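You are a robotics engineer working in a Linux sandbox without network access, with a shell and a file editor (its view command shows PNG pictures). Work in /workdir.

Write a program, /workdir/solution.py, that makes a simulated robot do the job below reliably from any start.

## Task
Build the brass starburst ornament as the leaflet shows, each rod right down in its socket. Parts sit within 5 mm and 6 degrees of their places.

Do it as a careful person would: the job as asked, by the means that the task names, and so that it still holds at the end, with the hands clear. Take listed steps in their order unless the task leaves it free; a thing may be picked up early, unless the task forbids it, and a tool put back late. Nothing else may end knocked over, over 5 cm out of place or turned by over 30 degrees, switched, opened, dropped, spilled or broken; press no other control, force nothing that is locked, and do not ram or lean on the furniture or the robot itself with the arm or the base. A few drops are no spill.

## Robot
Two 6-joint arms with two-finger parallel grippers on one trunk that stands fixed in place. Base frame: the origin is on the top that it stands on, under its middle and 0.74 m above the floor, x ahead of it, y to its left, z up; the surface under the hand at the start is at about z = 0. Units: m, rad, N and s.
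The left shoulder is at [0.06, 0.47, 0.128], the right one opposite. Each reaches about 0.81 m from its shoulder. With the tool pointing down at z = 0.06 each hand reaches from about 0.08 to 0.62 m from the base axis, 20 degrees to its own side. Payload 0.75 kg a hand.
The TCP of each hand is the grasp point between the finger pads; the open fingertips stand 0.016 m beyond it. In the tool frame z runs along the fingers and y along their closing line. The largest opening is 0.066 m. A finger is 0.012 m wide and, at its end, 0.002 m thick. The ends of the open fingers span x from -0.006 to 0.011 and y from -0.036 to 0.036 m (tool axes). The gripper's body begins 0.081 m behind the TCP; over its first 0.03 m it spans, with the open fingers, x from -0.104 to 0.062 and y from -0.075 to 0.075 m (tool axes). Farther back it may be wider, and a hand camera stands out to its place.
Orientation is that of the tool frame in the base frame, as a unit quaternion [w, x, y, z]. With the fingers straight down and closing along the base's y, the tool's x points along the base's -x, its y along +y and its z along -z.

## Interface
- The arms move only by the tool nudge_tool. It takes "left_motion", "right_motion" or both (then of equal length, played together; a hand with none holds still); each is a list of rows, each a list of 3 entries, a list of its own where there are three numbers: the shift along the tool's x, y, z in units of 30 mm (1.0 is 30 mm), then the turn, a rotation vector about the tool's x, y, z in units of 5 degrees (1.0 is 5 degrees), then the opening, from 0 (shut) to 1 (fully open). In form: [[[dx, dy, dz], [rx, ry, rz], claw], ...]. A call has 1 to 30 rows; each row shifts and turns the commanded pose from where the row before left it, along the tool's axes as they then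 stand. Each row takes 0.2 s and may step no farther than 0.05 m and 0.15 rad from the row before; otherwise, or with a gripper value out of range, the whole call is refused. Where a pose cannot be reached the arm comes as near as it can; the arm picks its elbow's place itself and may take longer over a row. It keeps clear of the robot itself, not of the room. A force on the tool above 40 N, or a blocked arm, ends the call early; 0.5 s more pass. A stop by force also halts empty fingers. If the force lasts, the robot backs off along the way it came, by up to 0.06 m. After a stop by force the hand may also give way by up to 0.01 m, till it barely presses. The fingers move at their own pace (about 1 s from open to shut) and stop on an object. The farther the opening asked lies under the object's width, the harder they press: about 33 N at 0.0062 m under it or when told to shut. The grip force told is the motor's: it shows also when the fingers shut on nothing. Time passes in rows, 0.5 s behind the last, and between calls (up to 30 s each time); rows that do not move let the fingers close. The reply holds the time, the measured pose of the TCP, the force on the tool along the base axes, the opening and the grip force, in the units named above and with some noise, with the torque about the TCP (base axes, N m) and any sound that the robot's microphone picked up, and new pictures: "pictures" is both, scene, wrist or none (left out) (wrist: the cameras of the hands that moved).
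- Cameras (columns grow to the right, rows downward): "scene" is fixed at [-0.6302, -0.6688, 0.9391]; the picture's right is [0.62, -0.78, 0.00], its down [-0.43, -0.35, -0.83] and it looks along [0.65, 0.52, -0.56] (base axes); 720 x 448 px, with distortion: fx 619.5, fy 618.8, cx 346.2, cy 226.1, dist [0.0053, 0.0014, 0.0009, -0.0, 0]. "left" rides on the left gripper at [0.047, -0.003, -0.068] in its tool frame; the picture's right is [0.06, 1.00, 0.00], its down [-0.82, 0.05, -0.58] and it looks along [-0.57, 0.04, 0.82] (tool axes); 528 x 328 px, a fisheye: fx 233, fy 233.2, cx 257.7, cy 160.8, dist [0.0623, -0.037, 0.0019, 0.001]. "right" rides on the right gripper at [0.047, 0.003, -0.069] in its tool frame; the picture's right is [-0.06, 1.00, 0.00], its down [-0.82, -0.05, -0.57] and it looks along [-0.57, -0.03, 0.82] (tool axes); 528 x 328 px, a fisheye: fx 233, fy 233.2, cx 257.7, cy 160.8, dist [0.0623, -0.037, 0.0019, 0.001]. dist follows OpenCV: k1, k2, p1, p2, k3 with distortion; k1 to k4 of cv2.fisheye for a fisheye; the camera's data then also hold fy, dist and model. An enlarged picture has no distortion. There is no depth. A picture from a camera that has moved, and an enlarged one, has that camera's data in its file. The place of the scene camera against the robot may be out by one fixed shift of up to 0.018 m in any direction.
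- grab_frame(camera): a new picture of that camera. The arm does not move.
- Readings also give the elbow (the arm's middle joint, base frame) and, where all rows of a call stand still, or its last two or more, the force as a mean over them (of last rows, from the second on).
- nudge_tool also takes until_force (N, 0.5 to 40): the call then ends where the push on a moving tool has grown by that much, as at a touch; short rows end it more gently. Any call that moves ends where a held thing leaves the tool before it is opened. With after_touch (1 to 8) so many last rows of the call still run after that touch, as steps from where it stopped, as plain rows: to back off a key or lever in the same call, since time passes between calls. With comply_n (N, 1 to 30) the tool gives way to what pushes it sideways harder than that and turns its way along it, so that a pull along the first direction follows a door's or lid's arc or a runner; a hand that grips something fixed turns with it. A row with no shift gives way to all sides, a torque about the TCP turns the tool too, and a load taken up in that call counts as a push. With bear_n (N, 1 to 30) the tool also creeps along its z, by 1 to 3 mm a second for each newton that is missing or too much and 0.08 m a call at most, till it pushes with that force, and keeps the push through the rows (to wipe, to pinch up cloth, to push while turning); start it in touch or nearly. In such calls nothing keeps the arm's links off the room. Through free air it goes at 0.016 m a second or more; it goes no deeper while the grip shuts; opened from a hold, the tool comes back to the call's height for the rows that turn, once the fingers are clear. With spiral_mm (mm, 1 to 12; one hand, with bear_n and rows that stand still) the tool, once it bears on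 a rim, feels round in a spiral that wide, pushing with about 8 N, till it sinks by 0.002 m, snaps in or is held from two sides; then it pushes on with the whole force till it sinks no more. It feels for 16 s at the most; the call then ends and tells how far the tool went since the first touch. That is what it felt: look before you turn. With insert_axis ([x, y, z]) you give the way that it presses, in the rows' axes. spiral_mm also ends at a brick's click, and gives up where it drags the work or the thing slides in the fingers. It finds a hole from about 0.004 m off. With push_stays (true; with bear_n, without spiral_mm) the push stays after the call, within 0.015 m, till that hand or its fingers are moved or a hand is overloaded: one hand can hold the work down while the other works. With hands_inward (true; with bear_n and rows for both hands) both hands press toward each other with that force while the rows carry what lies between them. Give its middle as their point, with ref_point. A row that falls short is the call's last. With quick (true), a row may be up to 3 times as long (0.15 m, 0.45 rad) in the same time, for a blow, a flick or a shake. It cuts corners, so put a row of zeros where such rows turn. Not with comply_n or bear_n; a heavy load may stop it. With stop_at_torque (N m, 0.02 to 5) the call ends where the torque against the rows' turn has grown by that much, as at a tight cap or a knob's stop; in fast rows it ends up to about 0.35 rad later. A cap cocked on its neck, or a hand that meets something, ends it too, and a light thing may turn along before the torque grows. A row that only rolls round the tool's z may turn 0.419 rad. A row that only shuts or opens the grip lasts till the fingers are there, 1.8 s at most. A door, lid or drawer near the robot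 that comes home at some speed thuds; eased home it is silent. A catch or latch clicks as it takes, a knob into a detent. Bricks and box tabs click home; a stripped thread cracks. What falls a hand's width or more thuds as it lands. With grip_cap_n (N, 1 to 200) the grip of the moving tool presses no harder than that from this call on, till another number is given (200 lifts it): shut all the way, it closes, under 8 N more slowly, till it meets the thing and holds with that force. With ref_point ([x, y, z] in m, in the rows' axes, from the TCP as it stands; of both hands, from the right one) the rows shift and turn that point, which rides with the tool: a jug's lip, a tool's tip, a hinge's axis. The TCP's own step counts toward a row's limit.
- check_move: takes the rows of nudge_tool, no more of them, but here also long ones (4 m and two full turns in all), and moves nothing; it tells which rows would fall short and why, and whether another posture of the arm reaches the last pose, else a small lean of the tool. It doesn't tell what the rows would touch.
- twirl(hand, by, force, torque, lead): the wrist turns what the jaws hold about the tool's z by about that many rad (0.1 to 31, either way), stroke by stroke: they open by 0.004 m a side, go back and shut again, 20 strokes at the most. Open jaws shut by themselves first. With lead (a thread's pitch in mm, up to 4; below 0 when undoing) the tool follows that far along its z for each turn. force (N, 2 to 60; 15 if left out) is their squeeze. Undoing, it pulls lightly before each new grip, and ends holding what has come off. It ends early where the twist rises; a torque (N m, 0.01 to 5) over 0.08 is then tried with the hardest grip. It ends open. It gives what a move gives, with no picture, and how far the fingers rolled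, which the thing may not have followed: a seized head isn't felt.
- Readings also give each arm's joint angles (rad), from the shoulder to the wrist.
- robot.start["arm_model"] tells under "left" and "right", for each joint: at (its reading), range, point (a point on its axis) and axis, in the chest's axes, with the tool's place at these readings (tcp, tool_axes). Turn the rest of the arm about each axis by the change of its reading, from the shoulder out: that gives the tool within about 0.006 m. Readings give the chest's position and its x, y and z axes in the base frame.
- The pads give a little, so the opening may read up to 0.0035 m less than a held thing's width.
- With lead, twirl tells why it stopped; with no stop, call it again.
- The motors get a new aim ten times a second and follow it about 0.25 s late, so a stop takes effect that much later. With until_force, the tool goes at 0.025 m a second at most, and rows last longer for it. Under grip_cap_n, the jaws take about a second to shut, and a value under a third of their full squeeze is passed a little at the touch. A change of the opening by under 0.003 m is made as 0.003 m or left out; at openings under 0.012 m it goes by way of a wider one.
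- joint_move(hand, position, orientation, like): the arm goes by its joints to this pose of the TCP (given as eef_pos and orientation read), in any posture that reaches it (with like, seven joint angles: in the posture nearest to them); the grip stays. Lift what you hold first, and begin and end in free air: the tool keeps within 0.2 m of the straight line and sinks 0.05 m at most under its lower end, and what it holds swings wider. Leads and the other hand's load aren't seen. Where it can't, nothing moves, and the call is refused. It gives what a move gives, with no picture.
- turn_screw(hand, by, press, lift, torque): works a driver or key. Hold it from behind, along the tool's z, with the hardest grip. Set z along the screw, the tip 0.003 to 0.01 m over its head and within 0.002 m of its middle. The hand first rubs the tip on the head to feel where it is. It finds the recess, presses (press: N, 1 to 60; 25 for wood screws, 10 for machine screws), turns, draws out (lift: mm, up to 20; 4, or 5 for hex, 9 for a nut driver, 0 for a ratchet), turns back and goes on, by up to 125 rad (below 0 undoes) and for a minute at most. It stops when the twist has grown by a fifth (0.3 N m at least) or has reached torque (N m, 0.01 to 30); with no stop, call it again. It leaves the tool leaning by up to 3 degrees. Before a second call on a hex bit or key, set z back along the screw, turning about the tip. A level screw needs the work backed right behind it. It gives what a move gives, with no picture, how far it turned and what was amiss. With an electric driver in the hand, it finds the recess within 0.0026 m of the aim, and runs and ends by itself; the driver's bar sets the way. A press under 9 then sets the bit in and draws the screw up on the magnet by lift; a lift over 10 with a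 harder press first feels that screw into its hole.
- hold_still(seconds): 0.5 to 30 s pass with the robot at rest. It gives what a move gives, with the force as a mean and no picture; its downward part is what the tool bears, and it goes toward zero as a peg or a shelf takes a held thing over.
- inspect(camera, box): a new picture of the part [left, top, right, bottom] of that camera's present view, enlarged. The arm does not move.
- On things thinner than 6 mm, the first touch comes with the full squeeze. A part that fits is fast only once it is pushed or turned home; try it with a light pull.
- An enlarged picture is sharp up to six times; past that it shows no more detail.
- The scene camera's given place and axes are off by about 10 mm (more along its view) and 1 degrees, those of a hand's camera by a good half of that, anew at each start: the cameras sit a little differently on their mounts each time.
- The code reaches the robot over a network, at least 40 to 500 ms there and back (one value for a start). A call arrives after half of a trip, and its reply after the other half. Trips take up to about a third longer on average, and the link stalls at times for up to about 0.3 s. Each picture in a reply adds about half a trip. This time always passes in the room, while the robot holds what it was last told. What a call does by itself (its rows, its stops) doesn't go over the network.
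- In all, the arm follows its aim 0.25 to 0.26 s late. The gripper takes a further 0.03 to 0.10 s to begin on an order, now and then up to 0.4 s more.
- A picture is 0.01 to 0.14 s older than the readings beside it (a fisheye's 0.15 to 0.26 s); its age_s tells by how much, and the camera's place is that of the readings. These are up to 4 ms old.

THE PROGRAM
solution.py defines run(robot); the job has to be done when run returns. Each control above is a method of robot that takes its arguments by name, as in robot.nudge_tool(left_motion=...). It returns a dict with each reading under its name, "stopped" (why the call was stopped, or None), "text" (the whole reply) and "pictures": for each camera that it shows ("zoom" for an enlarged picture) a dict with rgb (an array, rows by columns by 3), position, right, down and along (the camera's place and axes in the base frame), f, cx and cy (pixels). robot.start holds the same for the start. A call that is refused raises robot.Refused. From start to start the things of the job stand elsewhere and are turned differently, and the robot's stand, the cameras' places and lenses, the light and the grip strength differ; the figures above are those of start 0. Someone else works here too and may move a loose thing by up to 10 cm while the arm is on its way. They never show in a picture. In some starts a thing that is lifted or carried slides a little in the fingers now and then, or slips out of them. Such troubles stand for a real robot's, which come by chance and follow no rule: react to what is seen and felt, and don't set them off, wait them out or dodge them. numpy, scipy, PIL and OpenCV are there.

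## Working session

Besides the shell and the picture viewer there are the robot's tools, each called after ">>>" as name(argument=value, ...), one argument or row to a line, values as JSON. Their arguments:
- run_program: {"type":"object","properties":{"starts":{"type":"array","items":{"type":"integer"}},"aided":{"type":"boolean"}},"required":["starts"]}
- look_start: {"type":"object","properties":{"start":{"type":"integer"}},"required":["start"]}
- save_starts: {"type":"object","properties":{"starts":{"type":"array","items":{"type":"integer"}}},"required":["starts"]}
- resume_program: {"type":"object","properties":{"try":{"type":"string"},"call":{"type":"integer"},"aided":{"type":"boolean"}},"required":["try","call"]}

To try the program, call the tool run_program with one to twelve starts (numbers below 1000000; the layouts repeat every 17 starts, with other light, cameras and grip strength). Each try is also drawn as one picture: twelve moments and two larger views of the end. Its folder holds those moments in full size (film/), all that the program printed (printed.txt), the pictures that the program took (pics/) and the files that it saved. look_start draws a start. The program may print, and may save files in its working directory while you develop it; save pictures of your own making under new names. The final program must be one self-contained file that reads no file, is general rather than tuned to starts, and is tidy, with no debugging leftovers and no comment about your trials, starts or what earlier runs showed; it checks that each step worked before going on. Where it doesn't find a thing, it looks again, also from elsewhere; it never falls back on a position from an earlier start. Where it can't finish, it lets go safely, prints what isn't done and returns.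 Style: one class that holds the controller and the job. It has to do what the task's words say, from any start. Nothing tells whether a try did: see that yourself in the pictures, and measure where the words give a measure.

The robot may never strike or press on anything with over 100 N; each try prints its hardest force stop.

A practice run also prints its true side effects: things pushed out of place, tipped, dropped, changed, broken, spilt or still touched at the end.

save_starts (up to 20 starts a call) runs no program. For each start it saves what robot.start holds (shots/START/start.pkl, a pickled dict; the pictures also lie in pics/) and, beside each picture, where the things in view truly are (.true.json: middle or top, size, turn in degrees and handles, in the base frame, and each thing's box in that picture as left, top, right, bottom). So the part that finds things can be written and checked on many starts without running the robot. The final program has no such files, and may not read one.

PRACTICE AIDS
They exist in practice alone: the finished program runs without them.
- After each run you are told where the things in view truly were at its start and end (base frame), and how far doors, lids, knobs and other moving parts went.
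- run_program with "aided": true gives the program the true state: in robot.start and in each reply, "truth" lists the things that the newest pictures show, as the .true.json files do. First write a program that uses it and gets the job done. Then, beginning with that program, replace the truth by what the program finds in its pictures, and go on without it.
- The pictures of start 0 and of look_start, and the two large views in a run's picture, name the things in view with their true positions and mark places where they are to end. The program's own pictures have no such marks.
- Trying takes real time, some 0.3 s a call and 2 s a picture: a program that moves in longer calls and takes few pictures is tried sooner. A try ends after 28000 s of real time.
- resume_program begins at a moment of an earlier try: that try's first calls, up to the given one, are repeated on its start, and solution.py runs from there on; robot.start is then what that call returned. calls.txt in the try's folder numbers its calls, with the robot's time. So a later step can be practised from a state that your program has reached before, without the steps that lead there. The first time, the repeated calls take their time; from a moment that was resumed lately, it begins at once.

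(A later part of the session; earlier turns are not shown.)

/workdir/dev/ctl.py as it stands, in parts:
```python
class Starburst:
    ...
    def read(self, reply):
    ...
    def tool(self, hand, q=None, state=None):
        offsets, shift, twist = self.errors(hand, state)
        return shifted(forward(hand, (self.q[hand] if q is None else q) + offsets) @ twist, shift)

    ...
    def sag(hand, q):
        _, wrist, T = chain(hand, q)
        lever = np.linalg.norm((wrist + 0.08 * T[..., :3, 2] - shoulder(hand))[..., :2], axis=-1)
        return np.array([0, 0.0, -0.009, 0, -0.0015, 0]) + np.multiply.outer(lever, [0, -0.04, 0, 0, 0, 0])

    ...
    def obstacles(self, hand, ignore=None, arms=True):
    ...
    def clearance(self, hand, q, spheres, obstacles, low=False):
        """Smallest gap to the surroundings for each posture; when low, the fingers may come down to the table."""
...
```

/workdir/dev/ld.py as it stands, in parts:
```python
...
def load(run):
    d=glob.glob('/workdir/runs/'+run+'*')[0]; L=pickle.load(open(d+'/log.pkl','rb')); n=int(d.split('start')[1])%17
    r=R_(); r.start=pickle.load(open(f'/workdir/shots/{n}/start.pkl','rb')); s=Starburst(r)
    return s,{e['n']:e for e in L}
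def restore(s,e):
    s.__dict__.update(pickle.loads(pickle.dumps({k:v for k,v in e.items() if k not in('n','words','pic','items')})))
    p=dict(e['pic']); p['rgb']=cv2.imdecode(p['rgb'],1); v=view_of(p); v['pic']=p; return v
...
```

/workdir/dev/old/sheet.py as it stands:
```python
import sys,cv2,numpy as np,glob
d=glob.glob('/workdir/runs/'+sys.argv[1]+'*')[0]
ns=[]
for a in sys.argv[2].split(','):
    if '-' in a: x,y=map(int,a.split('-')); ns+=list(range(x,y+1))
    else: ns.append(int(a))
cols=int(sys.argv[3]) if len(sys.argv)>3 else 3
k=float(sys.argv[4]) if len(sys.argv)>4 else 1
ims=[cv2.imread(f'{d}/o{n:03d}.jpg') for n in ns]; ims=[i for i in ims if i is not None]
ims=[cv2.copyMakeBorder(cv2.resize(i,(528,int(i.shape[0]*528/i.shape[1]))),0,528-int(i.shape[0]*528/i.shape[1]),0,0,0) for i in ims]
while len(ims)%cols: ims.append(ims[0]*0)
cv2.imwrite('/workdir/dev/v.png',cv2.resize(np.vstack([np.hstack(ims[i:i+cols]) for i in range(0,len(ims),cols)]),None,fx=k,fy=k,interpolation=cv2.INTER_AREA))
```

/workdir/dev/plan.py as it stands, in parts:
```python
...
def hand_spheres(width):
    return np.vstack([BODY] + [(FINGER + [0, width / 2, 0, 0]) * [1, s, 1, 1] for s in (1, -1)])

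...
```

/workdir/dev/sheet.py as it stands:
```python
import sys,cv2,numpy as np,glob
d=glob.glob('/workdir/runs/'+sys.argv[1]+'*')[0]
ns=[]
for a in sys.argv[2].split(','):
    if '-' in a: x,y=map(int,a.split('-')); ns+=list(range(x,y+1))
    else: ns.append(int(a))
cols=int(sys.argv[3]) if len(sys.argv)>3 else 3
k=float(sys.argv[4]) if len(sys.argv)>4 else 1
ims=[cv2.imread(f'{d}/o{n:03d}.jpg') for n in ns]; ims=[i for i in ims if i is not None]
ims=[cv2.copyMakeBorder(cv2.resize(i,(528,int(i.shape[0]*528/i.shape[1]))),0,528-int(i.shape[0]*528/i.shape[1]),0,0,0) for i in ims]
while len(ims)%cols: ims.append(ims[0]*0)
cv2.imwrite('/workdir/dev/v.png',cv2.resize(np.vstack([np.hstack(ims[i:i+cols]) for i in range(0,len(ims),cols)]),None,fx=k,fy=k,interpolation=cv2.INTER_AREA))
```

```bash
cd /workdir/dev; sed -n 1,34p ../runs/019_start8/notes.txt | cut -c1-130; echo; grep -nE "stand|first|candid|TROUBLE|PICK|state|mount" ../runs/019_start11/notes.txt | cut -c1-130 | head -42
```

```text
15  mount left 0.88 [ 42.6   -8.48 -61.2 ]
16  mount right 0.93 [ 42.89  -0.65 -71.16]
16  candidate [0.21 0.1  0.1 ]
20 #1 first 0.79
22 #2 stand left 0.76 [ 0.74 -0.88 -0.06] [-0.11 -0.01 -0.04]
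34 #3 stand left 0.74 [15.19 12.72  9.63] [2.65 0.05 2.58]
51 #4 stand left 0.76 [-0.25  2.32 -0.73] [-0.38  0.92  0.91]
69 #5 stand left 0.75 [ -0.76 -10.41  12.78] [-0.7  -2.08 -0.02]
89 #6 leaflet left 0.43 [0.44 0.34 0.13] -104.0
89 #7 leaflet left 0.43 [0.44 0.34 0.13] -104.0
100 #8 spot left g0.80@0.284,0.307 b0.72@0.267,0.198 b0.75@0.216,0.262 w1.00@0.292,0.362 w1.00@0.225,0.316 w0.95@0.275,0.252
106 #9 spot left g0.87@0.287,0.310 b0.97@0.236,0.374 b0.82@0.271,0.200 b0.85@0.220,0.264 w0.95@0.294,0.365 w0.93@0.278,0.255 w0.99
106  stock left ['white', 'white', 'black', 'white', 'gold', 'black', 'black']
118 #10 stand right 0.28 [ 0.03 -1.57  0.93] [-0.2   0.6  -0.54]
129 #11 stand right 0.28 [24.67 16.76  1.97] [ 1.46 -2.13  4.43]
143 #12 stand right 0.27 [ 14.78 -14.15  31.05] [-0.05  0.04 -4.16]
153 #13 stand right 0.24 [35.25  4.54 -1.33] [-1.27  2.22 -7.34]
153  TROUBLE the right camera did not see the stand
169  mount left 0.84 [ 46.47  -5.44 -72.83]
171  mount right 0.94 [ 42.88  -0.34 -71.13]
171  candidate [0.21 0.11 0.1 ]
174 #14 first 0.27
174  candidate [0.27 0.33 0.1 ]
177 #15 first 0.31
177  candidate [ 0.21 -0.01  0.1 ]
181 #16 first 0.22
181  candidate [0.18 0.08 0.1 ]
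185 #17 first 0.75
188 #18 stand left 0.75 [ 0.76 -2.08  7.83] [ 0.35 -0.51  0.16]
202 #19 stand left 0.75 [ -3.31 -11.09   9.  ] [ 0.17 -0.1  -0.1 ]
215 #20 stand left 0.67 [-1.66 -1.59  3.53] [0.85 0.45 0.32]
233 #21 stand left 0.78 [ 2.29 -4.01  4.65] [-0.44  0.98  0.09]
251 #22 leaflet left 0.48 [0.44 0.36 0.13] -100.0
251 #23 leaflet left 0.48 [0.44 0.36 0.13] -100.0

1:5  mount left 0.91 [ 48.46  -5.65 -69.25]
2:7  mount right 0.94 [ 45.92   4.78 -66.85]
3:7  candidate [0.16 0.06 0.1 ]
4:13 #1 first 0.78
5:16 #2 stand left 0.77 [-5.22 -1.06  1.12] [-1.08  0.18 -0.24]
6:31 #3 stand left 0.77 [ 3.93 -1.92 -0.41] [ 0.16 -0.24 -0.12]
7:43 #4 stand left 0.71 [-2.17  1.63 -1.93] [-0.21  0.19 -0.17]
8:51 #5 stand left 0.24 [-19.36  -4.68  12.06] [-0.67  2.6  -2.26]
14:97 #10 stand right 0.33 [ 24.8  -13.45   3.21] [ 0.44 -1.67 -6.93]
15:109 #11 stand right 0.31 [  6.88 -31.25   2.06] [-1.71  1.2  -1.25]
16:123 #12 stand right 0.32 [15.92 -7.54 26.38] [-0.59 -0.27 -1.43]
17:140 #13 stand right 0.28 [-0.69  0.69 -2.23] [ 0.06 -0.15 -0.31]
18:140  TROUBLE the right camera did not see the stand
19:149  mount left 0.9 [ 48.56  -5.8  -69.15]
20:151  mount right 0.94 [ 45.84   4.82 -66.93]
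21:151  candidate [0.19 0.01 0.1 ]
22:156 #14 first 0.74
23:159 #15 stand left 0.73 [-0.28  0.01  0.07] [ 0.1  -0.22 -0.01]
24:173 #16 stand left 0.75 [ 0.32 -0.76  0.11] [0.17 0.21 0.05]
25:186 #17 stand left 0.75 [-0.94  0.56 -0.74] [ 0.05 -0.13 -0.1 ]
26:200 #18 stand left 0.78 [ 1.11 -0.02  0.52] [ 0.59  0.26 -0.21]
32:244 #23 stand right 0.74 [-5.64 -3.39 13.03] [1.24 5.45 1.1 ]
33:257 #24 stand right 0.82 [-1.2  -0.19 -1.4 ] [-0.71  0.44  0.44]
34:272 #25 stand right 0.79 [-1.56  0.78 -1.71] [-0.46 -0.01  0.31]
35:292 #26 stand right 0.8 [1.57 1.82 1.05] [-0.31  0.38  0.19]
39:309  state [-12.38  -4.71  -0.37  21.91   3.36 -47.57   0.45  -0.16  -0.1    3.15 -12.9    1.53  45.81  10.46 -15.78 -94.65 -35
40:309  PICK left gold left [0.24 0.35 0.16] 12.0 0.0146 0.6 0.0389 0.0193 30 0
48:349 #32 stand left 0.8 [-0.11  0.75 -0.38] [-0.55  0.13 -0.09]
50:351 #34 stand left 0.81 [-0.16  1.12 -0.1 ] [-0.4   0.11 -0.  ]
54:354 #36 stand left 0.8 [ 0.25  0.9  -0.28] [-0.5   0.03  0.02]
56:357 #38 stand left 0.78 [0.45 0.15 0.67] [-0.51 -0.07 -0.06]
66:371  PICK left black left [0.17 0.31 0.13] 20.0 0.0146 0.84 0.0216 0.0174 60 0
76:404  TROUBLE the rod slipped out of the fingers
78:408 #45 stand left 0.75 [0.52 0.3  0.2 ] [-0.16 -0.37  0.25]
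80:416 #47 stand left 0.73 [-0.03 -0.36  0.78] [-0.21 -0.3  -0.09]
133:671  PICK left black table [0.4  0.08 0.01] -76.0 0.0146 6.23 0.0075 0.0137 345 0.0025
136:694  TROUBLE the rod is not where it was
137:699 #101 stand left 0.76 [0.81 0.03 0.68] [ 0.1   0.29 -0.  ]
139:708 #103 stand left 0.73 [ 0.05 -0.21  0.52] [-0.17 -0.28 -0.13]
201:988  PICK left black table [0.39 0.08 0.01] -76.0 0.0146 6.04 0.0069 0.0161 345 0.0025
209:1032 #167 stand left 0.76 [-0.02  0.25  0.82] [ 0.23 -0.55  0.37]
211:1036 #169 stand left 0.77 [0.71 1.75 1.79] [ 0.63 -0.51  0.15]
```

```bash
cd /workdir/dev; cat > t.py <<'EOF'
exec(open('/workdir/dev/ld.py').read())
s,L=load('019_start11'); M=pickle.load(open('/workdir/runs/019_start11/moves.pkl','rb'))
for n in (1,2,3,4,5): restore(s,L[n]); print(n,s.state[24:26]*1000,s.tool('left')[:3,3],s.tool('left')[:3,2])
restore(s,L[4])
for m in M:
    if 13<m[0]<90 and m[1]=='left':
        q=m[3]-s.sag('left',m[3]); g=s.clearance('left',q,hand_spheres(.066),s.obstacles('left')); print(round(m[0]),m[-1],len(q),'gap mm',(g.min()*1000).round(),'tcp z min',s.tool('left',q)[:,2,3].min().round(3),'F',m[5])
EOF
python3 t.py; ls ../runs/019_start11/film; ls ../runs/019_start8/pics | head -12; python3 sheet.py 019_start11 3,4,5 3 0.8; cp v.png v1.png; python3 - <<'EOF'
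import cv2,glob,numpy as np
f=sorted(glob.glob('/workdir/runs/019_start8/pics/*.png'))[:40]
print([x.split('/')[-1] for x in f][:14])
EOF
```

```text
1 [0. 0.] [0.25 0.11 0.28] [-0.43 -0.25 -0.87]
2 [133.32  31.54] [0.17 0.05 0.28] [-0.22 -0.14 -0.97]
3 [122.59  43.45] [0.02 0.1  0.24] [ 0.56 -0.32 -0.77]
4 [120.56  39.24] [0.02 0.1  0.24] [ 0.55 -0.32 -0.77]
5 [122.01  41.39] [0.16 0.11 0.27] [-0.21 -0.37 -0.91]
16 dropping 9 gap mm 118.0 tcp z min 0.277 F [-2.4  3.6 -2.7]
31 dropping 31 gap mm 29.0 tcp z min 0.239 F [ 0.6 -0.2  2.3]
43 dropping 30 gap mm 30.0 tcp z min 0.238 F [-1.9  0.2 -0.2]
51 dropping 30 gap mm 34.0 tcp z min 0.232 F [ 0.2 -1.9  0.2]
64 dropping 25 gap mm 26.0 tcp z min 0.257 F [-0.3  0.6 -0.5]
67 dropping 9 gap mm 32.0 tcp z min 0.337 F [0.2 0.4 2.3]
78 dropping 17 gap mm 45.0 tcp z min 0.309 F [-1.  -0.3 -1.3]
85 dropping 22 gap mm 49.0 tcp z min 0.261 F [ 0.3  0.7 -0.1]
00_0s.png
01_51s.png
02_124s.png
03_207s.png
04_347s.png
05_542s.png
06_750s.png
07_988s.png
08_1220s.png
09_1455s.png
10_1757s.png
11_2086s.png
000_left.json
000_left.png
000_right.json
000_right.png
000_scene.json
000_scene.png
004_zoom.json
004_zoom.png
007_zoom.json
007_zoom.png
010_zoom.json
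010_zoom.png
['000_left.png', '000_right.png', '000_scene.png', '004_zoom.png', '007_zoom.png', '010_zoom.png', '014_zoom.png', '016_zoom.png', '017_scene.png', '018_left.png', '019_right.png', '021_zoom.png', '023_zoom.png', '029_zoom.png']
```

View /workdir/dev/v1.png

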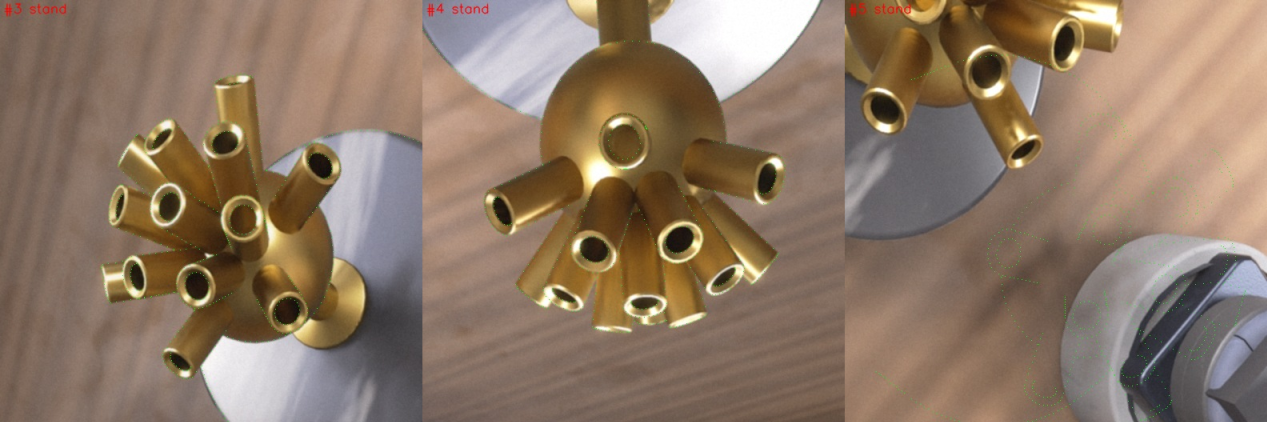

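```bash
cd /workdir; ls; ls dev; wc -l dev/vis.py dev/kin.py dev/models.py dev/plan.py dev/ctl.py dev/job.py dev/hooks.py; cat dev/build.sh; cat dev/final.py
```

```text
__pycache__
dev
pics
runs
shots
solution.py
start0
ba.py
base.py
base2.py
build.sh
cases.pkl
clean.py
clean_018.py
ctl.py
e1.py
e2.py
ed.py
err.pkl
err.py
err2.py
err3.py
exp1.py
exp2.py
exp3.py
exp4.py
exp5.py
exp6.py
final.py
fing.py
fric.py
fric2.py
geo.pkl
geo.py
hooks.py
job.py
kin.py
lay.py
ld.py
lib.py
m0.png
m1.png
m2.png
mk.py
models.py
mont.py
old
plan.py
plantest.py
plot.py
pt.py
reach.py
resume.txt
rodgeo.py
room.py
sheet.py
sm.py
t.py
t2.py
v.png
v1.png
vis.py
  176 dev/vis.py
   42 dev/kin.py
  166 dev/models.py
  162 dev/plan.py
  404 dev/ctl.py
  617 dev/job.py
   41 dev/hooks.py
 1608 total
cd /workdir/dev; cat vis.py kin.py models.py plan.py ctl.py job.py hooks.py $1 > ../solution.py; python3 -m py_compile ../solution.py
import re, ast, sys
HEAD = '''"""Builds the brass starburst: the gold-tipped rod first, then the six black-tipped, then the six white-tipped ones.

Stand, rods and fingertips are measured by fitting their outlines to the hand cameras' pictures. Each rod is
taken by its head, measured in the fingers, aimed at its socket by sight and fed down to the socket's floor.
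A rod that is lost on the way is searched for and picked up again. Poses are 4 x 4 matrices; units are m and rad.
"""
'''
src = ''.join(open(f).read() for f in ('vis.py', 'kin.py', 'models.py', 'plan.py', 'ctl.py', 'job.py'))
src += '\ndef run(robot):\n    Starburst(robot).build()\n'
lines = [l.rstrip() for l in src.split('\n') if not re.search(r'self\.note\(|def note\(|self\.last = ', l)]
out, prev_top = [], None
tree = ast.parse('\n'.join(lines))
starts = {}
for a, b in zip(tree.body, tree.body[1:]):
    if isinstance(a, (ast.FunctionDef, ast.ClassDef)) or isinstance(b, (ast.FunctionDef, ast.ClassDef)):
        i = b.lineno - 1
        while lines[i - 1].startswith('#') or (lines[i - 1] == '' and lines[i - 2].startswith('#')): i -= 1
        starts[i] = 2
for i, l in enumerate(lines):
    if i in starts:
        while out and out[-1] == '': out.pop()
        out += ['', '']
    if l == '' and out and out[-1] == '' and i not in starts: continue
    out.append(l)
text = HEAD + '\n'.join(out).rstrip() + '\n'
open(sys.argv[1], 'w').write(text)
tree = ast.parse(text)
loads = {n.id for n in ast.walk(tree) if isinstance(n, ast.Name) and isinstance(n.ctx, ast.Load)} | {n.attr for n in ast.walk(tree) if isinstance(n, ast.Attribute) and isinstance(n.ctx, ast.Load)}
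for n in ast.walk(tree):
    if isinstance(n, ast.FunctionDef):
        if n.name not in loads and n.name not in ('run', '__init__'): print('unused function', n.name)
        used = {m.id for m in ast.walk(n) if isinstance(m, ast.Name) and isinstance(m.ctx, ast.Load)}
        for v in ({m.id for m in ast.walk(n) if isinstance(m, ast.Name) and isinstance(m.ctx, ast.Store)} | {a.arg for a in n.args.args}) - used - {'_'}: print('unused', v, 'in', n.name)
    if isinstance(n, ast.Attribute) and isinstance(n.ctx, ast.Store) and n.attr not in loads: print('unused attr', n.attr)
for n in tree.body:
    if isinstance(n, ast.Assign):
        for m in ast.walk(n):
            if isinstance(m, ast.Name) and isinstance(m.ctx, ast.Store) and m.id not in loads: print('unused const', m.id)
print(len(text.split('\n')), 'lines; over 120:', [i + 1 for i, l in enumerate(text.split('\n')) if len(l) > 120])
```

```bash
cd /workdir/dev; cat ctl.py
```

```text
class Starburst:
    """Drives both arms and builds the ornament. A step that does not work out raises RuntimeError."""

    BAND = np.array([4.4, 7.5, 7.5, 2.0, 1.6, 4.2]) * 1e-3
    TRIM = np.array([12, 20, 24, 12, 12, 12]) * 1e-3

    def __init__(self, robot):
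        self.robot = robot
        self.q, self.width, self.force = {}, {}, {}
        self.read(robot.start)
        self.command = {hand: forward(hand, self.q[hand]) for hand in SIDE}
        self.trim = {hand: np.zeros(6) for hand in SIDE}
        self.claw = {hand: FULL_OPENING for hand in SIDE}
        self.lens = {hand: view_of(robot.start["pictures"][hand]) for hand in SIDE}
        self.mount = {hand: inv(self.command[hand]) @ self.place_of(robot.start["pictures"][hand]) for hand in SIDE}
        # Per arm: joint offsets, base shift and camera twist; then the stand's x, y and turn.
        spread = np.r_[0.025, 0.025, 0.025, 0.04, 0.04, 0.04, [0.002] * 3, [0.007] * 3]
        self.state = np.zeros(27)
        self.covariance = np.diag(np.r_[spread, spread, 1, 1, 1] ** 2)
        self.prepared, self.stand_known, self.stand_moved, self.reviewed = False, False, False, True
        self.boxes, self.sites = {}, {hand: [] for hand in SIDE}
        self.stock, self.filled = [], set()
        self.held = {hand: None for hand in SIDE}
        self.working, self.target, self.fallen, self.vain_searches = "left", 0, None, 0
        self.random = np.random.default_rng(0)

    # Readings and the model of the arms

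    def read(self, reply):
        for hand in SIDE:
            q = np.delete(np.asarray(reply[hand + "_joint angles"], float), 2)
            place = forward(hand, q)[:3, 3]
            J = (forward(hand, q + 1e-5 * np.eye(6))[:, :3, 3] - place).T / 1e-5
            self.q[hand] = q + J.T @ np.linalg.solve(J @ J.T + 0.05 * np.eye(3), reply[hand + "_eef_pos"] - place)
            self.width[hand] = reply[hand + "_grip_width"]
            self.force[hand] = np.array(reply[hand + "_force"])
        return reply

    @staticmethod
    def place_of(picture):
        axes = Rotation.from_matrix(np.c_[picture["right"], picture["down"], picture["along"]])
        return pose(axes.as_matrix(), picture["position"])

    def errors(self, hand, state=None):
        x = (self.state if state is None else state)[:24].reshape(2, 12)[list(SIDE).index(hand)]
        return x[:6], x[6:9], pose(turn(x[9:]))

    def tool(self, hand, q=None, state=None):
        offsets, shift, twist = self.errors(hand, state)
        return shifted(forward(hand, (self.q[hand] if q is None else q) + offsets) @ twist, shift)

    def joints(self, hand, T):
        """Readings that put the tool at these poses, and how much reach is to spare (below 0: out of reach)."""
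        offsets, shift, twist = self.errors(hand)
        q, span = backward(hand, shifted(T, -shift) @ inv(twist))
        q = q - offsets
        slack = np.minimum(q - JOINT_LOW, JOINT_HIGH - q).min(-1)
        return q, np.minimum(FULL_SPAN - span, 0.1 * slack)

    def camera(self, hand, state=None):
        return self.tool(hand, state=state) @ self.mount[hand]

    def stand(self, state=None):
        x, y, yaw = (self.state if state is None else state)[24:]
        return pose(spin(2, yaw), [x, y, BALL_Z])

    def learn(self, hand, seen, information):
        """Refines the arm's errors and the stand's place from one sight of the stand (an iterated Kalman step)."""
        def miss(state):
            T = inv(self.camera(hand, state)) @ self.stand(state)
            return np.r_[turn_of(seen[:3, :3] @ T[:3, :3].T), seen[:3, 3] - T[:3, 3]]

        noise = 4 * np.linalg.inv(information) + np.linalg.inv(doubt(0.3, 0.0007))
        x = self.state
        for _ in range(3):
            r = miss(x)
            J = np.array([(r - miss(x + 1e-6 * e)) / 1e-6 for e in np.eye(len(x))]).T
            gain = self.covariance @ J.T @ np.linalg.inv(J @ self.covariance @ J.T + noise)
            x = self.state + gain @ (r + J @ (x - self.state))
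        self.state = x
        self.covariance = self.covariance - gain @ J @ self.covariance
        self.covariance = (self.covariance + self.covariance.T) / 2

    # Moving

    def play(self, hand, poses, **options):
        """Sends the commanded poses as rows."""
        rows, ends, last = [], [], self.command[hand]
        for goal in poses:
            for T in between(last, goal, 0.033):
                step = inv(last) @ T
                rows.append([(step[:3, 3] / 0.03).tolist(), (np.degrees(turn_of(step)) / 5).tolist(),
                             self.claw[hand] / FULL_OPENING])
                ends.append(T)
                last = T
        for i in range(0, len(rows), 30):
            reply = self.read(self.robot.nudge_tool(**{hand + "_motion": rows[i:i + 30]}, **options))
            if reply["stopped"]:
                self.command[hand] = forward(hand, self.q[hand])
                raise RuntimeError(reply["stopped"])
            self.command[hand] = ends[min(i + 30, len(rows)) - 1]
            if self.has_lost(hand):
                raise RuntimeError("the rod slipped out of the fingers")

    def has_lost(self, hand):
        return self.held[hand] is not None and self.width[hand] < 0.002

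    @staticmethod
    def sag(hand, q):
        _, wrist, T = chain(hand, q)
        lever = np.linalg.norm((wrist + 0.08 * T[..., :3, 2] - shoulder(hand))[..., :2], axis=-1)
        return np.array([0, 0.0, -0.009, 0, -0.0015, 0]) + np.multiply.outer(lever, [0, -0.04, 0, 0, 0, 0])

    def follow(self, hand, path, rest=0, **options):
        """Runs through joint readings, leading each joint by its sag and its friction."""
        path = np.atleast_2d(path)
        steps = np.diff(np.vstack([self.q[hand], path]), axis=0)
        lead, aims = np.zeros(6), []
        for q, step in zip(path, steps):
            lead = np.clip(lead + step / 0.002, -1, 1)
            aims.append(q + self.sag(hand, q) + self.trim[hand] + lead * self.BAND)
        self.play(hand, forward(hand, np.array(aims + aims[-1:] * rest)), **options)

    def glide(self, hand, T, step=0.01, **options):
        """Moves the tool in a straight line."""
        self.follow(hand, self.joints(hand, between(self.tool(hand), T, step))[0], **options)

    def settle(self, hand, T, point, within, axis=UP, tries=8):
        """Corrects until a point of the tool is this near its place across the axis. Gives what is left."""
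        for i in range(tries + 1):
            now = self.tool(hand)
            off = apply(T, point) - apply(now, point)
            along = off @ T[:3, :3] @ axis
            across = np.sqrt(max(off @ off - along ** 2, 0))
            if i == tries or (across < within and abs(along) < 3 * within
                              and np.linalg.norm(turn_of(inv(now) @ T)) < 0.012):
                return across
            goal = self.joints(hand, T)[0]
            self.follow(hand, goal)
            self.trim[hand] = np.clip(self.trim[hand] + 0.5 * (goal - self.q[hand]), -self.TRIM, self.TRIM)

    def set_claw(self, hand, width, **options):
        self.claw[hand] = width
        self.play(hand, [self.command[hand]] * 3, **options)

    # Keeping clear

    def obstacles(self, hand, ignore=None, arms=True):
        parts = [MAST] + [capsule(shoulder(h) - 0.1 * UP, shoulder(h), 0.1) for h in SIDE]
        if arms:
            other = "left" if hand == "right" else "right"
            elbow, wrist, T = chain(other, self.q[other])
            parts += [capsule(elbow, wrist, 0.05), capsule(wrist, apply(T, -0.06 * UP), 0.06)]
            parts += [capsule(apply(T, p), apply(T, -0.11 * UP), 0.045)
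                      for p in ([0, 0.06, -0.08], [0, -0.06, -0.08], [-0.08, 0, -0.12], [0, 0, -0.02])]
        if self.stand_known:
            S = self.stand()
            parts += [capsule(S[:3, 3], apply(S, a * (MOUTH - TUBE_R)), TUBE_R + 0.001) for a in AXES]
            parts += [capsule(S[:3, 3], S[:3, 3] - 0.05 * UP, BALL_R)]
            parts += [capsule(apply(S, 0.036 * u - 0.08 * UP), apply(S, -0.036 * u - 0.08 * UP), 0.03) for u in ring(UP, 12)[:6]]
            parts += [rod_capsules(S @ seated(i), KINDS[i]) for i in self.filled]
        parts += [rod_capsules(rod.pose, rod.kind) for rod in self.stock if rod is not ignore]
        return np.vstack(parts)

    def clearance(self, hand, q, spheres, obstacles, low=False):
        """Smallest gap to the surroundings for each posture; when low, the fingers may come down to the table."""
        offsets, shift, _ = self.errors(hand)
        elbow, wrist, _ = chain(hand, q + offsets)
        T = self.tool(hand, q)
        t = np.linspace(0, 0.85, 6)[:, None]
        centres = np.concatenate([spheres[:, :3] @ np.swapaxes(T[..., :3, :3], -1, -2) + T[..., None, :3, 3],
                                  elbow[..., None, :] * (1 - t) + wrist[..., None, :] * t + shift], -2)
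        radii = np.r_[spheres[:, 3], [0.04] * 6]
        gap = np.minimum(centres - ROOM_LOW, ROOM_HIGH - centres).min(-1) - radii
        gap[..., :len(spheres)] += 0.03 * (low & (spheres[:, 2] > -0.06))
        for place, half in self.boxes.values():
            gap = np.minimum(gap, box_gaps(centres, radii, place, half))
        return np.minimum(gap, gaps(centres, radii, obstacles)).min(-1)

    def take_turn(self, hand):
        """Clears the way for this hand by parking the other."""
        if hand != self.working:
            self.travel(self.working, self.home(self.working))
            self.working = hand

    def load(self, hand):
        spheres = hand_spheres(max(self.width[hand], self.claw[hand]))
        return np.vstack([spheres, rod_spheres(*self.held[hand])]) if self.held[hand] else spheres

    def travel(self, hand, T):
        """Goes to a tool pose by the shortest way found that keeps clear of everything known."""
        start, (goal, spare) = self.q[hand], self.joints(hand, T)
        if spare < -0.004:
            raise RuntimeError("a pose is out of reach")
        spheres, obstacles = self.load(hand), self.obstacles(hand)
        weights = np.array([0.5, 0.5, 0.4, 0.2, 0.3, 0.12])
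        ends = self.clearance(hand, np.array([start, goal]), spheres, obstacles)

        def leg(a, b, step):
            n = int(np.ceil(np.linalg.norm((b - a) * weights) / step + 1e-6))
            return a + np.outer(np.arange(1, n + 1) / n, b - a)

        def route(corners, step):
            return np.vstack([leg(a, b, step) for a, b in zip(corners, corners[1:])])

        def rate(corners):
            path = route(corners, 0.01)
            wanted = np.minimum(*[np.minimum(end - 0.002 + 0.25 * np.linalg.norm((path - q) * weights, axis=1), 0.03)
                                  for q, end in zip((start, goal), ends)])
            short = np.maximum(wanted - self.clearance(hand, path, spheres, obstacles), 0)
            return 30 * short.max() + 3 * short.sum() + 0.01 * len(path), short.max(), corners

        def lifted(height):
            lifts = [shifted(P, self.random.uniform(0, height) * unit(
                UP * self.random.uniform() - P[:3, 2] * self.random.uniform() + 0.3 * self.random.normal(size=3)))
                for P in (self.tool(hand), T)]
            vias, room = self.joints(hand, np.array(lifts))
            return [start, *vias[room > 0], goal]

        def bent(corners):
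            i = self.random.integers(1, len(corners))
            via = corners[i] + self.random.choice([0, 0.5]) * (corners[i - 1] - corners[i])
            via = np.clip(via + self.random.normal(size=6) * self.random.uniform(0, 0.1) / weights, JOINT_LOW, JOINT_HIGH)
            return corners[:i] + [via] + corners[i + (i < len(corners) - 1 and self.random.uniform() < 0.6):]

        best = rate([start, goal])
        for attempt in range(600 if best[1] else 0):
            corners = bent(best[2]) if attempt > 100 and attempt % 4 else lifted(0.12 + 0.001 * min(attempt, 130))
            best = min(best, rate(corners), key=lambda b: b[0])
            if attempt >= 25 and best[1] <= 0.00001 * attempt:
                break
        if best[1] > 0.02:
            raise RuntimeError("found no clear way")
        self.follow(hand, route(best[2], 0.025), rest=1)

    @staticmethod
    def home(hand):
        return pose(frame([-0.2, 0, -1], [-1, 0, 0]), [0.27, 0.32 * SIDE[hand], 0.31])

    # Seeing

    def glance(self, camera, blur=0.8):
        picture = self.robot.grab_frame(camera=camera)["pictures"][camera]
        return view_of(picture, blur), self.camera(camera) if camera in SIDE else self.place_of(picture)

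    def zoom(self, hand, points, margin):
        """An enlarged picture that holds these points (base frame), as far as the hand's camera sees them."""
        lens = self.lens[hand]
        px = np.clip(project(lens, apply(inv(self.camera(hand)), points)), 0, lens["size"])
        half = min(max(np.ptp(px, axis=0).max() / 2 + margin, 38), lens["size"][1] / 2)
        middle = np.clip((px.min(0) + px.max(0)) / 2, half, lens["size"] - half)
        box = [float(v) for v in np.r_[middle - half, middle + half]]
        return view_of(self.robot.inspect(camera=hand, box=box)["pictures"]["zoom"])

    def unhidden(self, hand, T, E):
        """The outline points (of a thing at T in the camera) that the hand's fingers leave in sight."""
        mount = self.mount[hand]
        return E[~behind_fingers(mount[:3, 3], apply(mount @ T, E[:, :3]), self.width[hand])]

    def calibrate_camera(self, hand):
        """Finds where the camera truly sits from how it sees the fingertips."""
        given, best = inv(self.mount[hand]), (0, None)
        for width, aside in ((0.05, 0), (0.033, 0), (0.06, -0.05), (0.04, -0.1)):
            if aside:
                self.travel(hand, shifted(self.home(hand), [0, aside * SIDE[hand], 0.01]))
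            self.set_claw(hand, width)
            E = finger_outline(self.width[hand])
            view = self.zoom(hand, apply(self.tool(hand), E[:, :3]), 15)
            guesses = [shifted(given, UP * d) for d in np.arange(-0.03, 0.031, 0.003)]
            for T in hunt(view, lambda T: E, guesses, 110, 4):
                T, _ = fit(view, lambda T: E, T, given, doubt(0.4, 0.008), (5, 4, 3, 2, 2, 1.5, 1.5))
                best = max(best, (support(view, T, E), T), key=lambda b: b[0])
            if best[0] > 0.9:
                break
        if best[0] < 0.6:
            raise RuntimeError(f"could not see the {hand} fingertips")
        self.mount[hand] = inv(best[1])
        self.note("mount", hand, best[0], self.mount[hand][:3, 3] * 1000)

    def stand_edges(self, hand, filled):
        """The stand's outline for a pose in this hand's camera, less what rods and fingers hide."""
        def outline(T):
            others = [rod_solid(seated(i), KINDS[i], 0.0008) for i in filled]
            if self.held[hand]:
                grip, kind = self.held[hand]
                others.append(rod_solid(inv(self.mount[hand] @ T) @ grip, kind, 0.0008))
            return self.unhidden(hand, T, stand_outline(inv(T)[:3, 3], filled, others))
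        return outline

    def zoom_on_hub(self, hand, S, margin=6):
        points = apply(S, np.vstack([AXES * (MOUTH + 0.005), -BALL_R * UP]))
        return self.zoom(hand, points, margin)

    def match_stand(self, hand, view, guesses, reach, information):
        """The best fit of the stand near these guesses (base frame): its support, pose in the camera, information."""
        outline = self.stand_edges(hand, self.filled)

        def crown(T):
            E = outline(T)
            return E[(E[:, 10] >= 0) & (np.linalg.norm(E[:, :3], axis=1) > 0.036)]

        guesses = [inv(self.camera(hand)) @ S for S in guesses]
        results = []
        for T in hunt(view, crown, guesses, reach, 3) if reach else guesses:
            start = T
            if reach:
                T, _ = fit(view, crown, T, start, information, (4, 3))
            T, H = fit(view, outline, T, start, information, (5, 4, 3, 2.5, 2, 1.5, 1.5, 1.5))
            results.append((support(view, T, outline(T), 70), T, H))
            if results[-1][0] > 0.68:
                break
        return max(results, key=lambda r: r[0])

    def see_stand(self, hand, margin=6, reach=110):
        """Measures the stand from where the hand is; None where it is not about where it was."""
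        S = self.stand()
        view = self.zoom_on_hub(hand, S, margin)
        score, T, H = self.match_stand(hand, view, [S], 0, doubt(1, 0.003) if reach else doubt(0.6, 0.002))
        if score < 0.62 and reach:
            eye = self.camera(hand)[:3, 3]
            guesses = [shifted(S @ pose(spin(2, a)), k * (S[:3, 3] - eye)) for k in (-0.05, 0, 0.05) for a in (-0.07, 0, 0.07)]
            score, T, H = max((score, T, H), self.match_stand(hand, view, guesses, reach, doubt(3, 0.012)), key=lambda r: r[0])
        self.note("stand", hand, score, ((self.camera(hand) @ T)[:3, 3] - S[:3, 3]) * 1000, np.degrees(turn_of(self.camera(hand) @ T @ inv(S))), view=view, items=[(T, self.stand_edges(hand, self.filled)(T))])
        if score < (0.5 if reach else 0.42):
            return None
        self.learn(hand, T, H)
        return self.camera(hand) @ T

    def lookouts(self, hand, target, distance, tilts, aside=0.0):
        """Reachable, clear tool poses that point at the target (or aside of it) from this far, handiest first."""
        poses = []
        for tilt in np.radians(tilts):
            for azimuth in np.arange(12 if tilt else 1) * np.pi / 6:
                d = spin(2, azimuth) @ spin(1, tilt) @ UP
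                poses += [pose(frame(-d, [-1, 0.01, 0]) @ spin(2, roll), target + d * distance)
                          for roll in np.arange(8) * np.pi / 4]
        poses = np.array(poses) @ pose(p=[aside, 0, 0])
        q, spare = self.joints(hand, poses)
        gap = self.clearance(hand, q, self.load(hand), self.obstacles(hand))
        good = (spare > 0.004) & (gap > 0.025)
        cost = np.linalg.norm((q - self.q[hand]) * [1, 1, 1, 0.5, 0.5, 0.3], axis=1) - 10 * np.minimum(gap, 0.06)
        return poses[good][np.argsort(cost[good])]

    def look_anew(self, hand, poses, eyes):
        """Goes to the handiest of these poses that is far from the viewpoints had so far, and adds its own."""
        if not len(poses):
            raise RuntimeError("found no place to look from")
        places = (poses @ self.mount[hand])[:, :3, 3]
        novelty = np.min([np.linalg.norm(places - eye, axis=1) for eye in eyes], 0) if eyes else np.ones(1)
        self.travel(hand, poses[np.argmax(novelty > 0.8 * novelty.max())])
        eyes.append(self.camera(hand)[:3, 3])

    def stand_candidates(self):
        """Places where the three cameras see a brass-coloured lump at the hub's height."""
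        xs, ys = np.arange(-0.05, 0.6, 0.004), np.arange(-0.4, 0.4, 0.004)
        total = 0
        for camera in ("scene", *SIDE):
            colours, valid = top_view(*self.glance(camera), xs, ys, BALL_Z + 0.015)
            yellow = colours[..., 1] - colours[..., 2]
            yellow = np.where(valid, np.clip(yellow - np.median(yellow[valid]) - 0.12, 0, 0.4), 0).astype(np.float32)
            total = total + cv2.GaussianBlur(yellow, (0, 0), 5) - cv2.GaussianBlur(yellow, (0, 0), 14)
        return [np.array([xs[i], ys[j], BALL_Z]) for i, j in peaks(np.float32(total), 21, 3)]

    def find_stand(self, hand):
        """Searches the table for the stand and measures it afresh."""
        self.stand_known = False
        turns = self.state[26] + np.radians(np.arange(-27, 28, 6))
        for tilts in ((0, 15, 30), (30,)):
            for place in self.stand_candidates():
                self.note("candidate", place)
                for T in self.lookouts(hand, place, 0.25 if self.filled else 0.2, tilts)[:1]:
                    self.travel(hand, T)
                    view = self.zoom_on_hub(hand, pose(p=place), 30)
                    eye = self.camera(hand)[:3, 3]
                    guesses = [pose(spin(2, a), place + k * (place - eye)) for k in (-0.04, 0.04) for a in turns]
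                    score, T, H = self.match_stand(hand, view, guesses, 170, doubt(4, 0.015))
                    self.note("first", score, view=view, items=[(T, self.stand_edges(hand, self.filled)(T))])
                    if score > 0.55:
                        S = self.camera(hand) @ T
                        self.state[24:] = S[0, 3], S[1, 3], np.arctan2(S[1, 0], S[0, 0])
                        self.covariance[24:], self.covariance[:, 24:] = 0, 0
                        self.covariance[24:, 24:] = np.diag([0.05, 0.05, 0.3]) ** 2
                        self.learn(hand, T, H)
                        self.stand_known, self.stand_moved = True, False
                        return
        raise RuntimeError("could not find the stand")

    def calibrate_arm(self, hand):
        """Looks at the stand from several unlike postures, so that the arm's errors show."""
        visited, sights = [], 0
        for tilts in ((15, 30), (40,), (40,), (25, 40)):
            poses = self.lookouts(hand, self.stand()[:3, 3], 0.18, tilts)
            poses = poses[poses[:, 0, 3] - HAND * poses[:, 0, 2] < self.state[24] + 0.12]
            if len(poses):
                q = self.joints(hand, poses)[0]
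                novelty = [np.linalg.norm((q - v) * [2, 2, 1, 1, 1, 0.4], axis=1) for v in visited]
                self.travel(hand, poses[np.argmax(np.min(novelty, 0)) if visited else 0])
                sights += self.see_stand(hand, 10 if sights else 25) is not None
                visited.append(self.q[hand])
        if sights < 2:
            raise RuntimeError(f"the {hand} camera did not see the stand")
```

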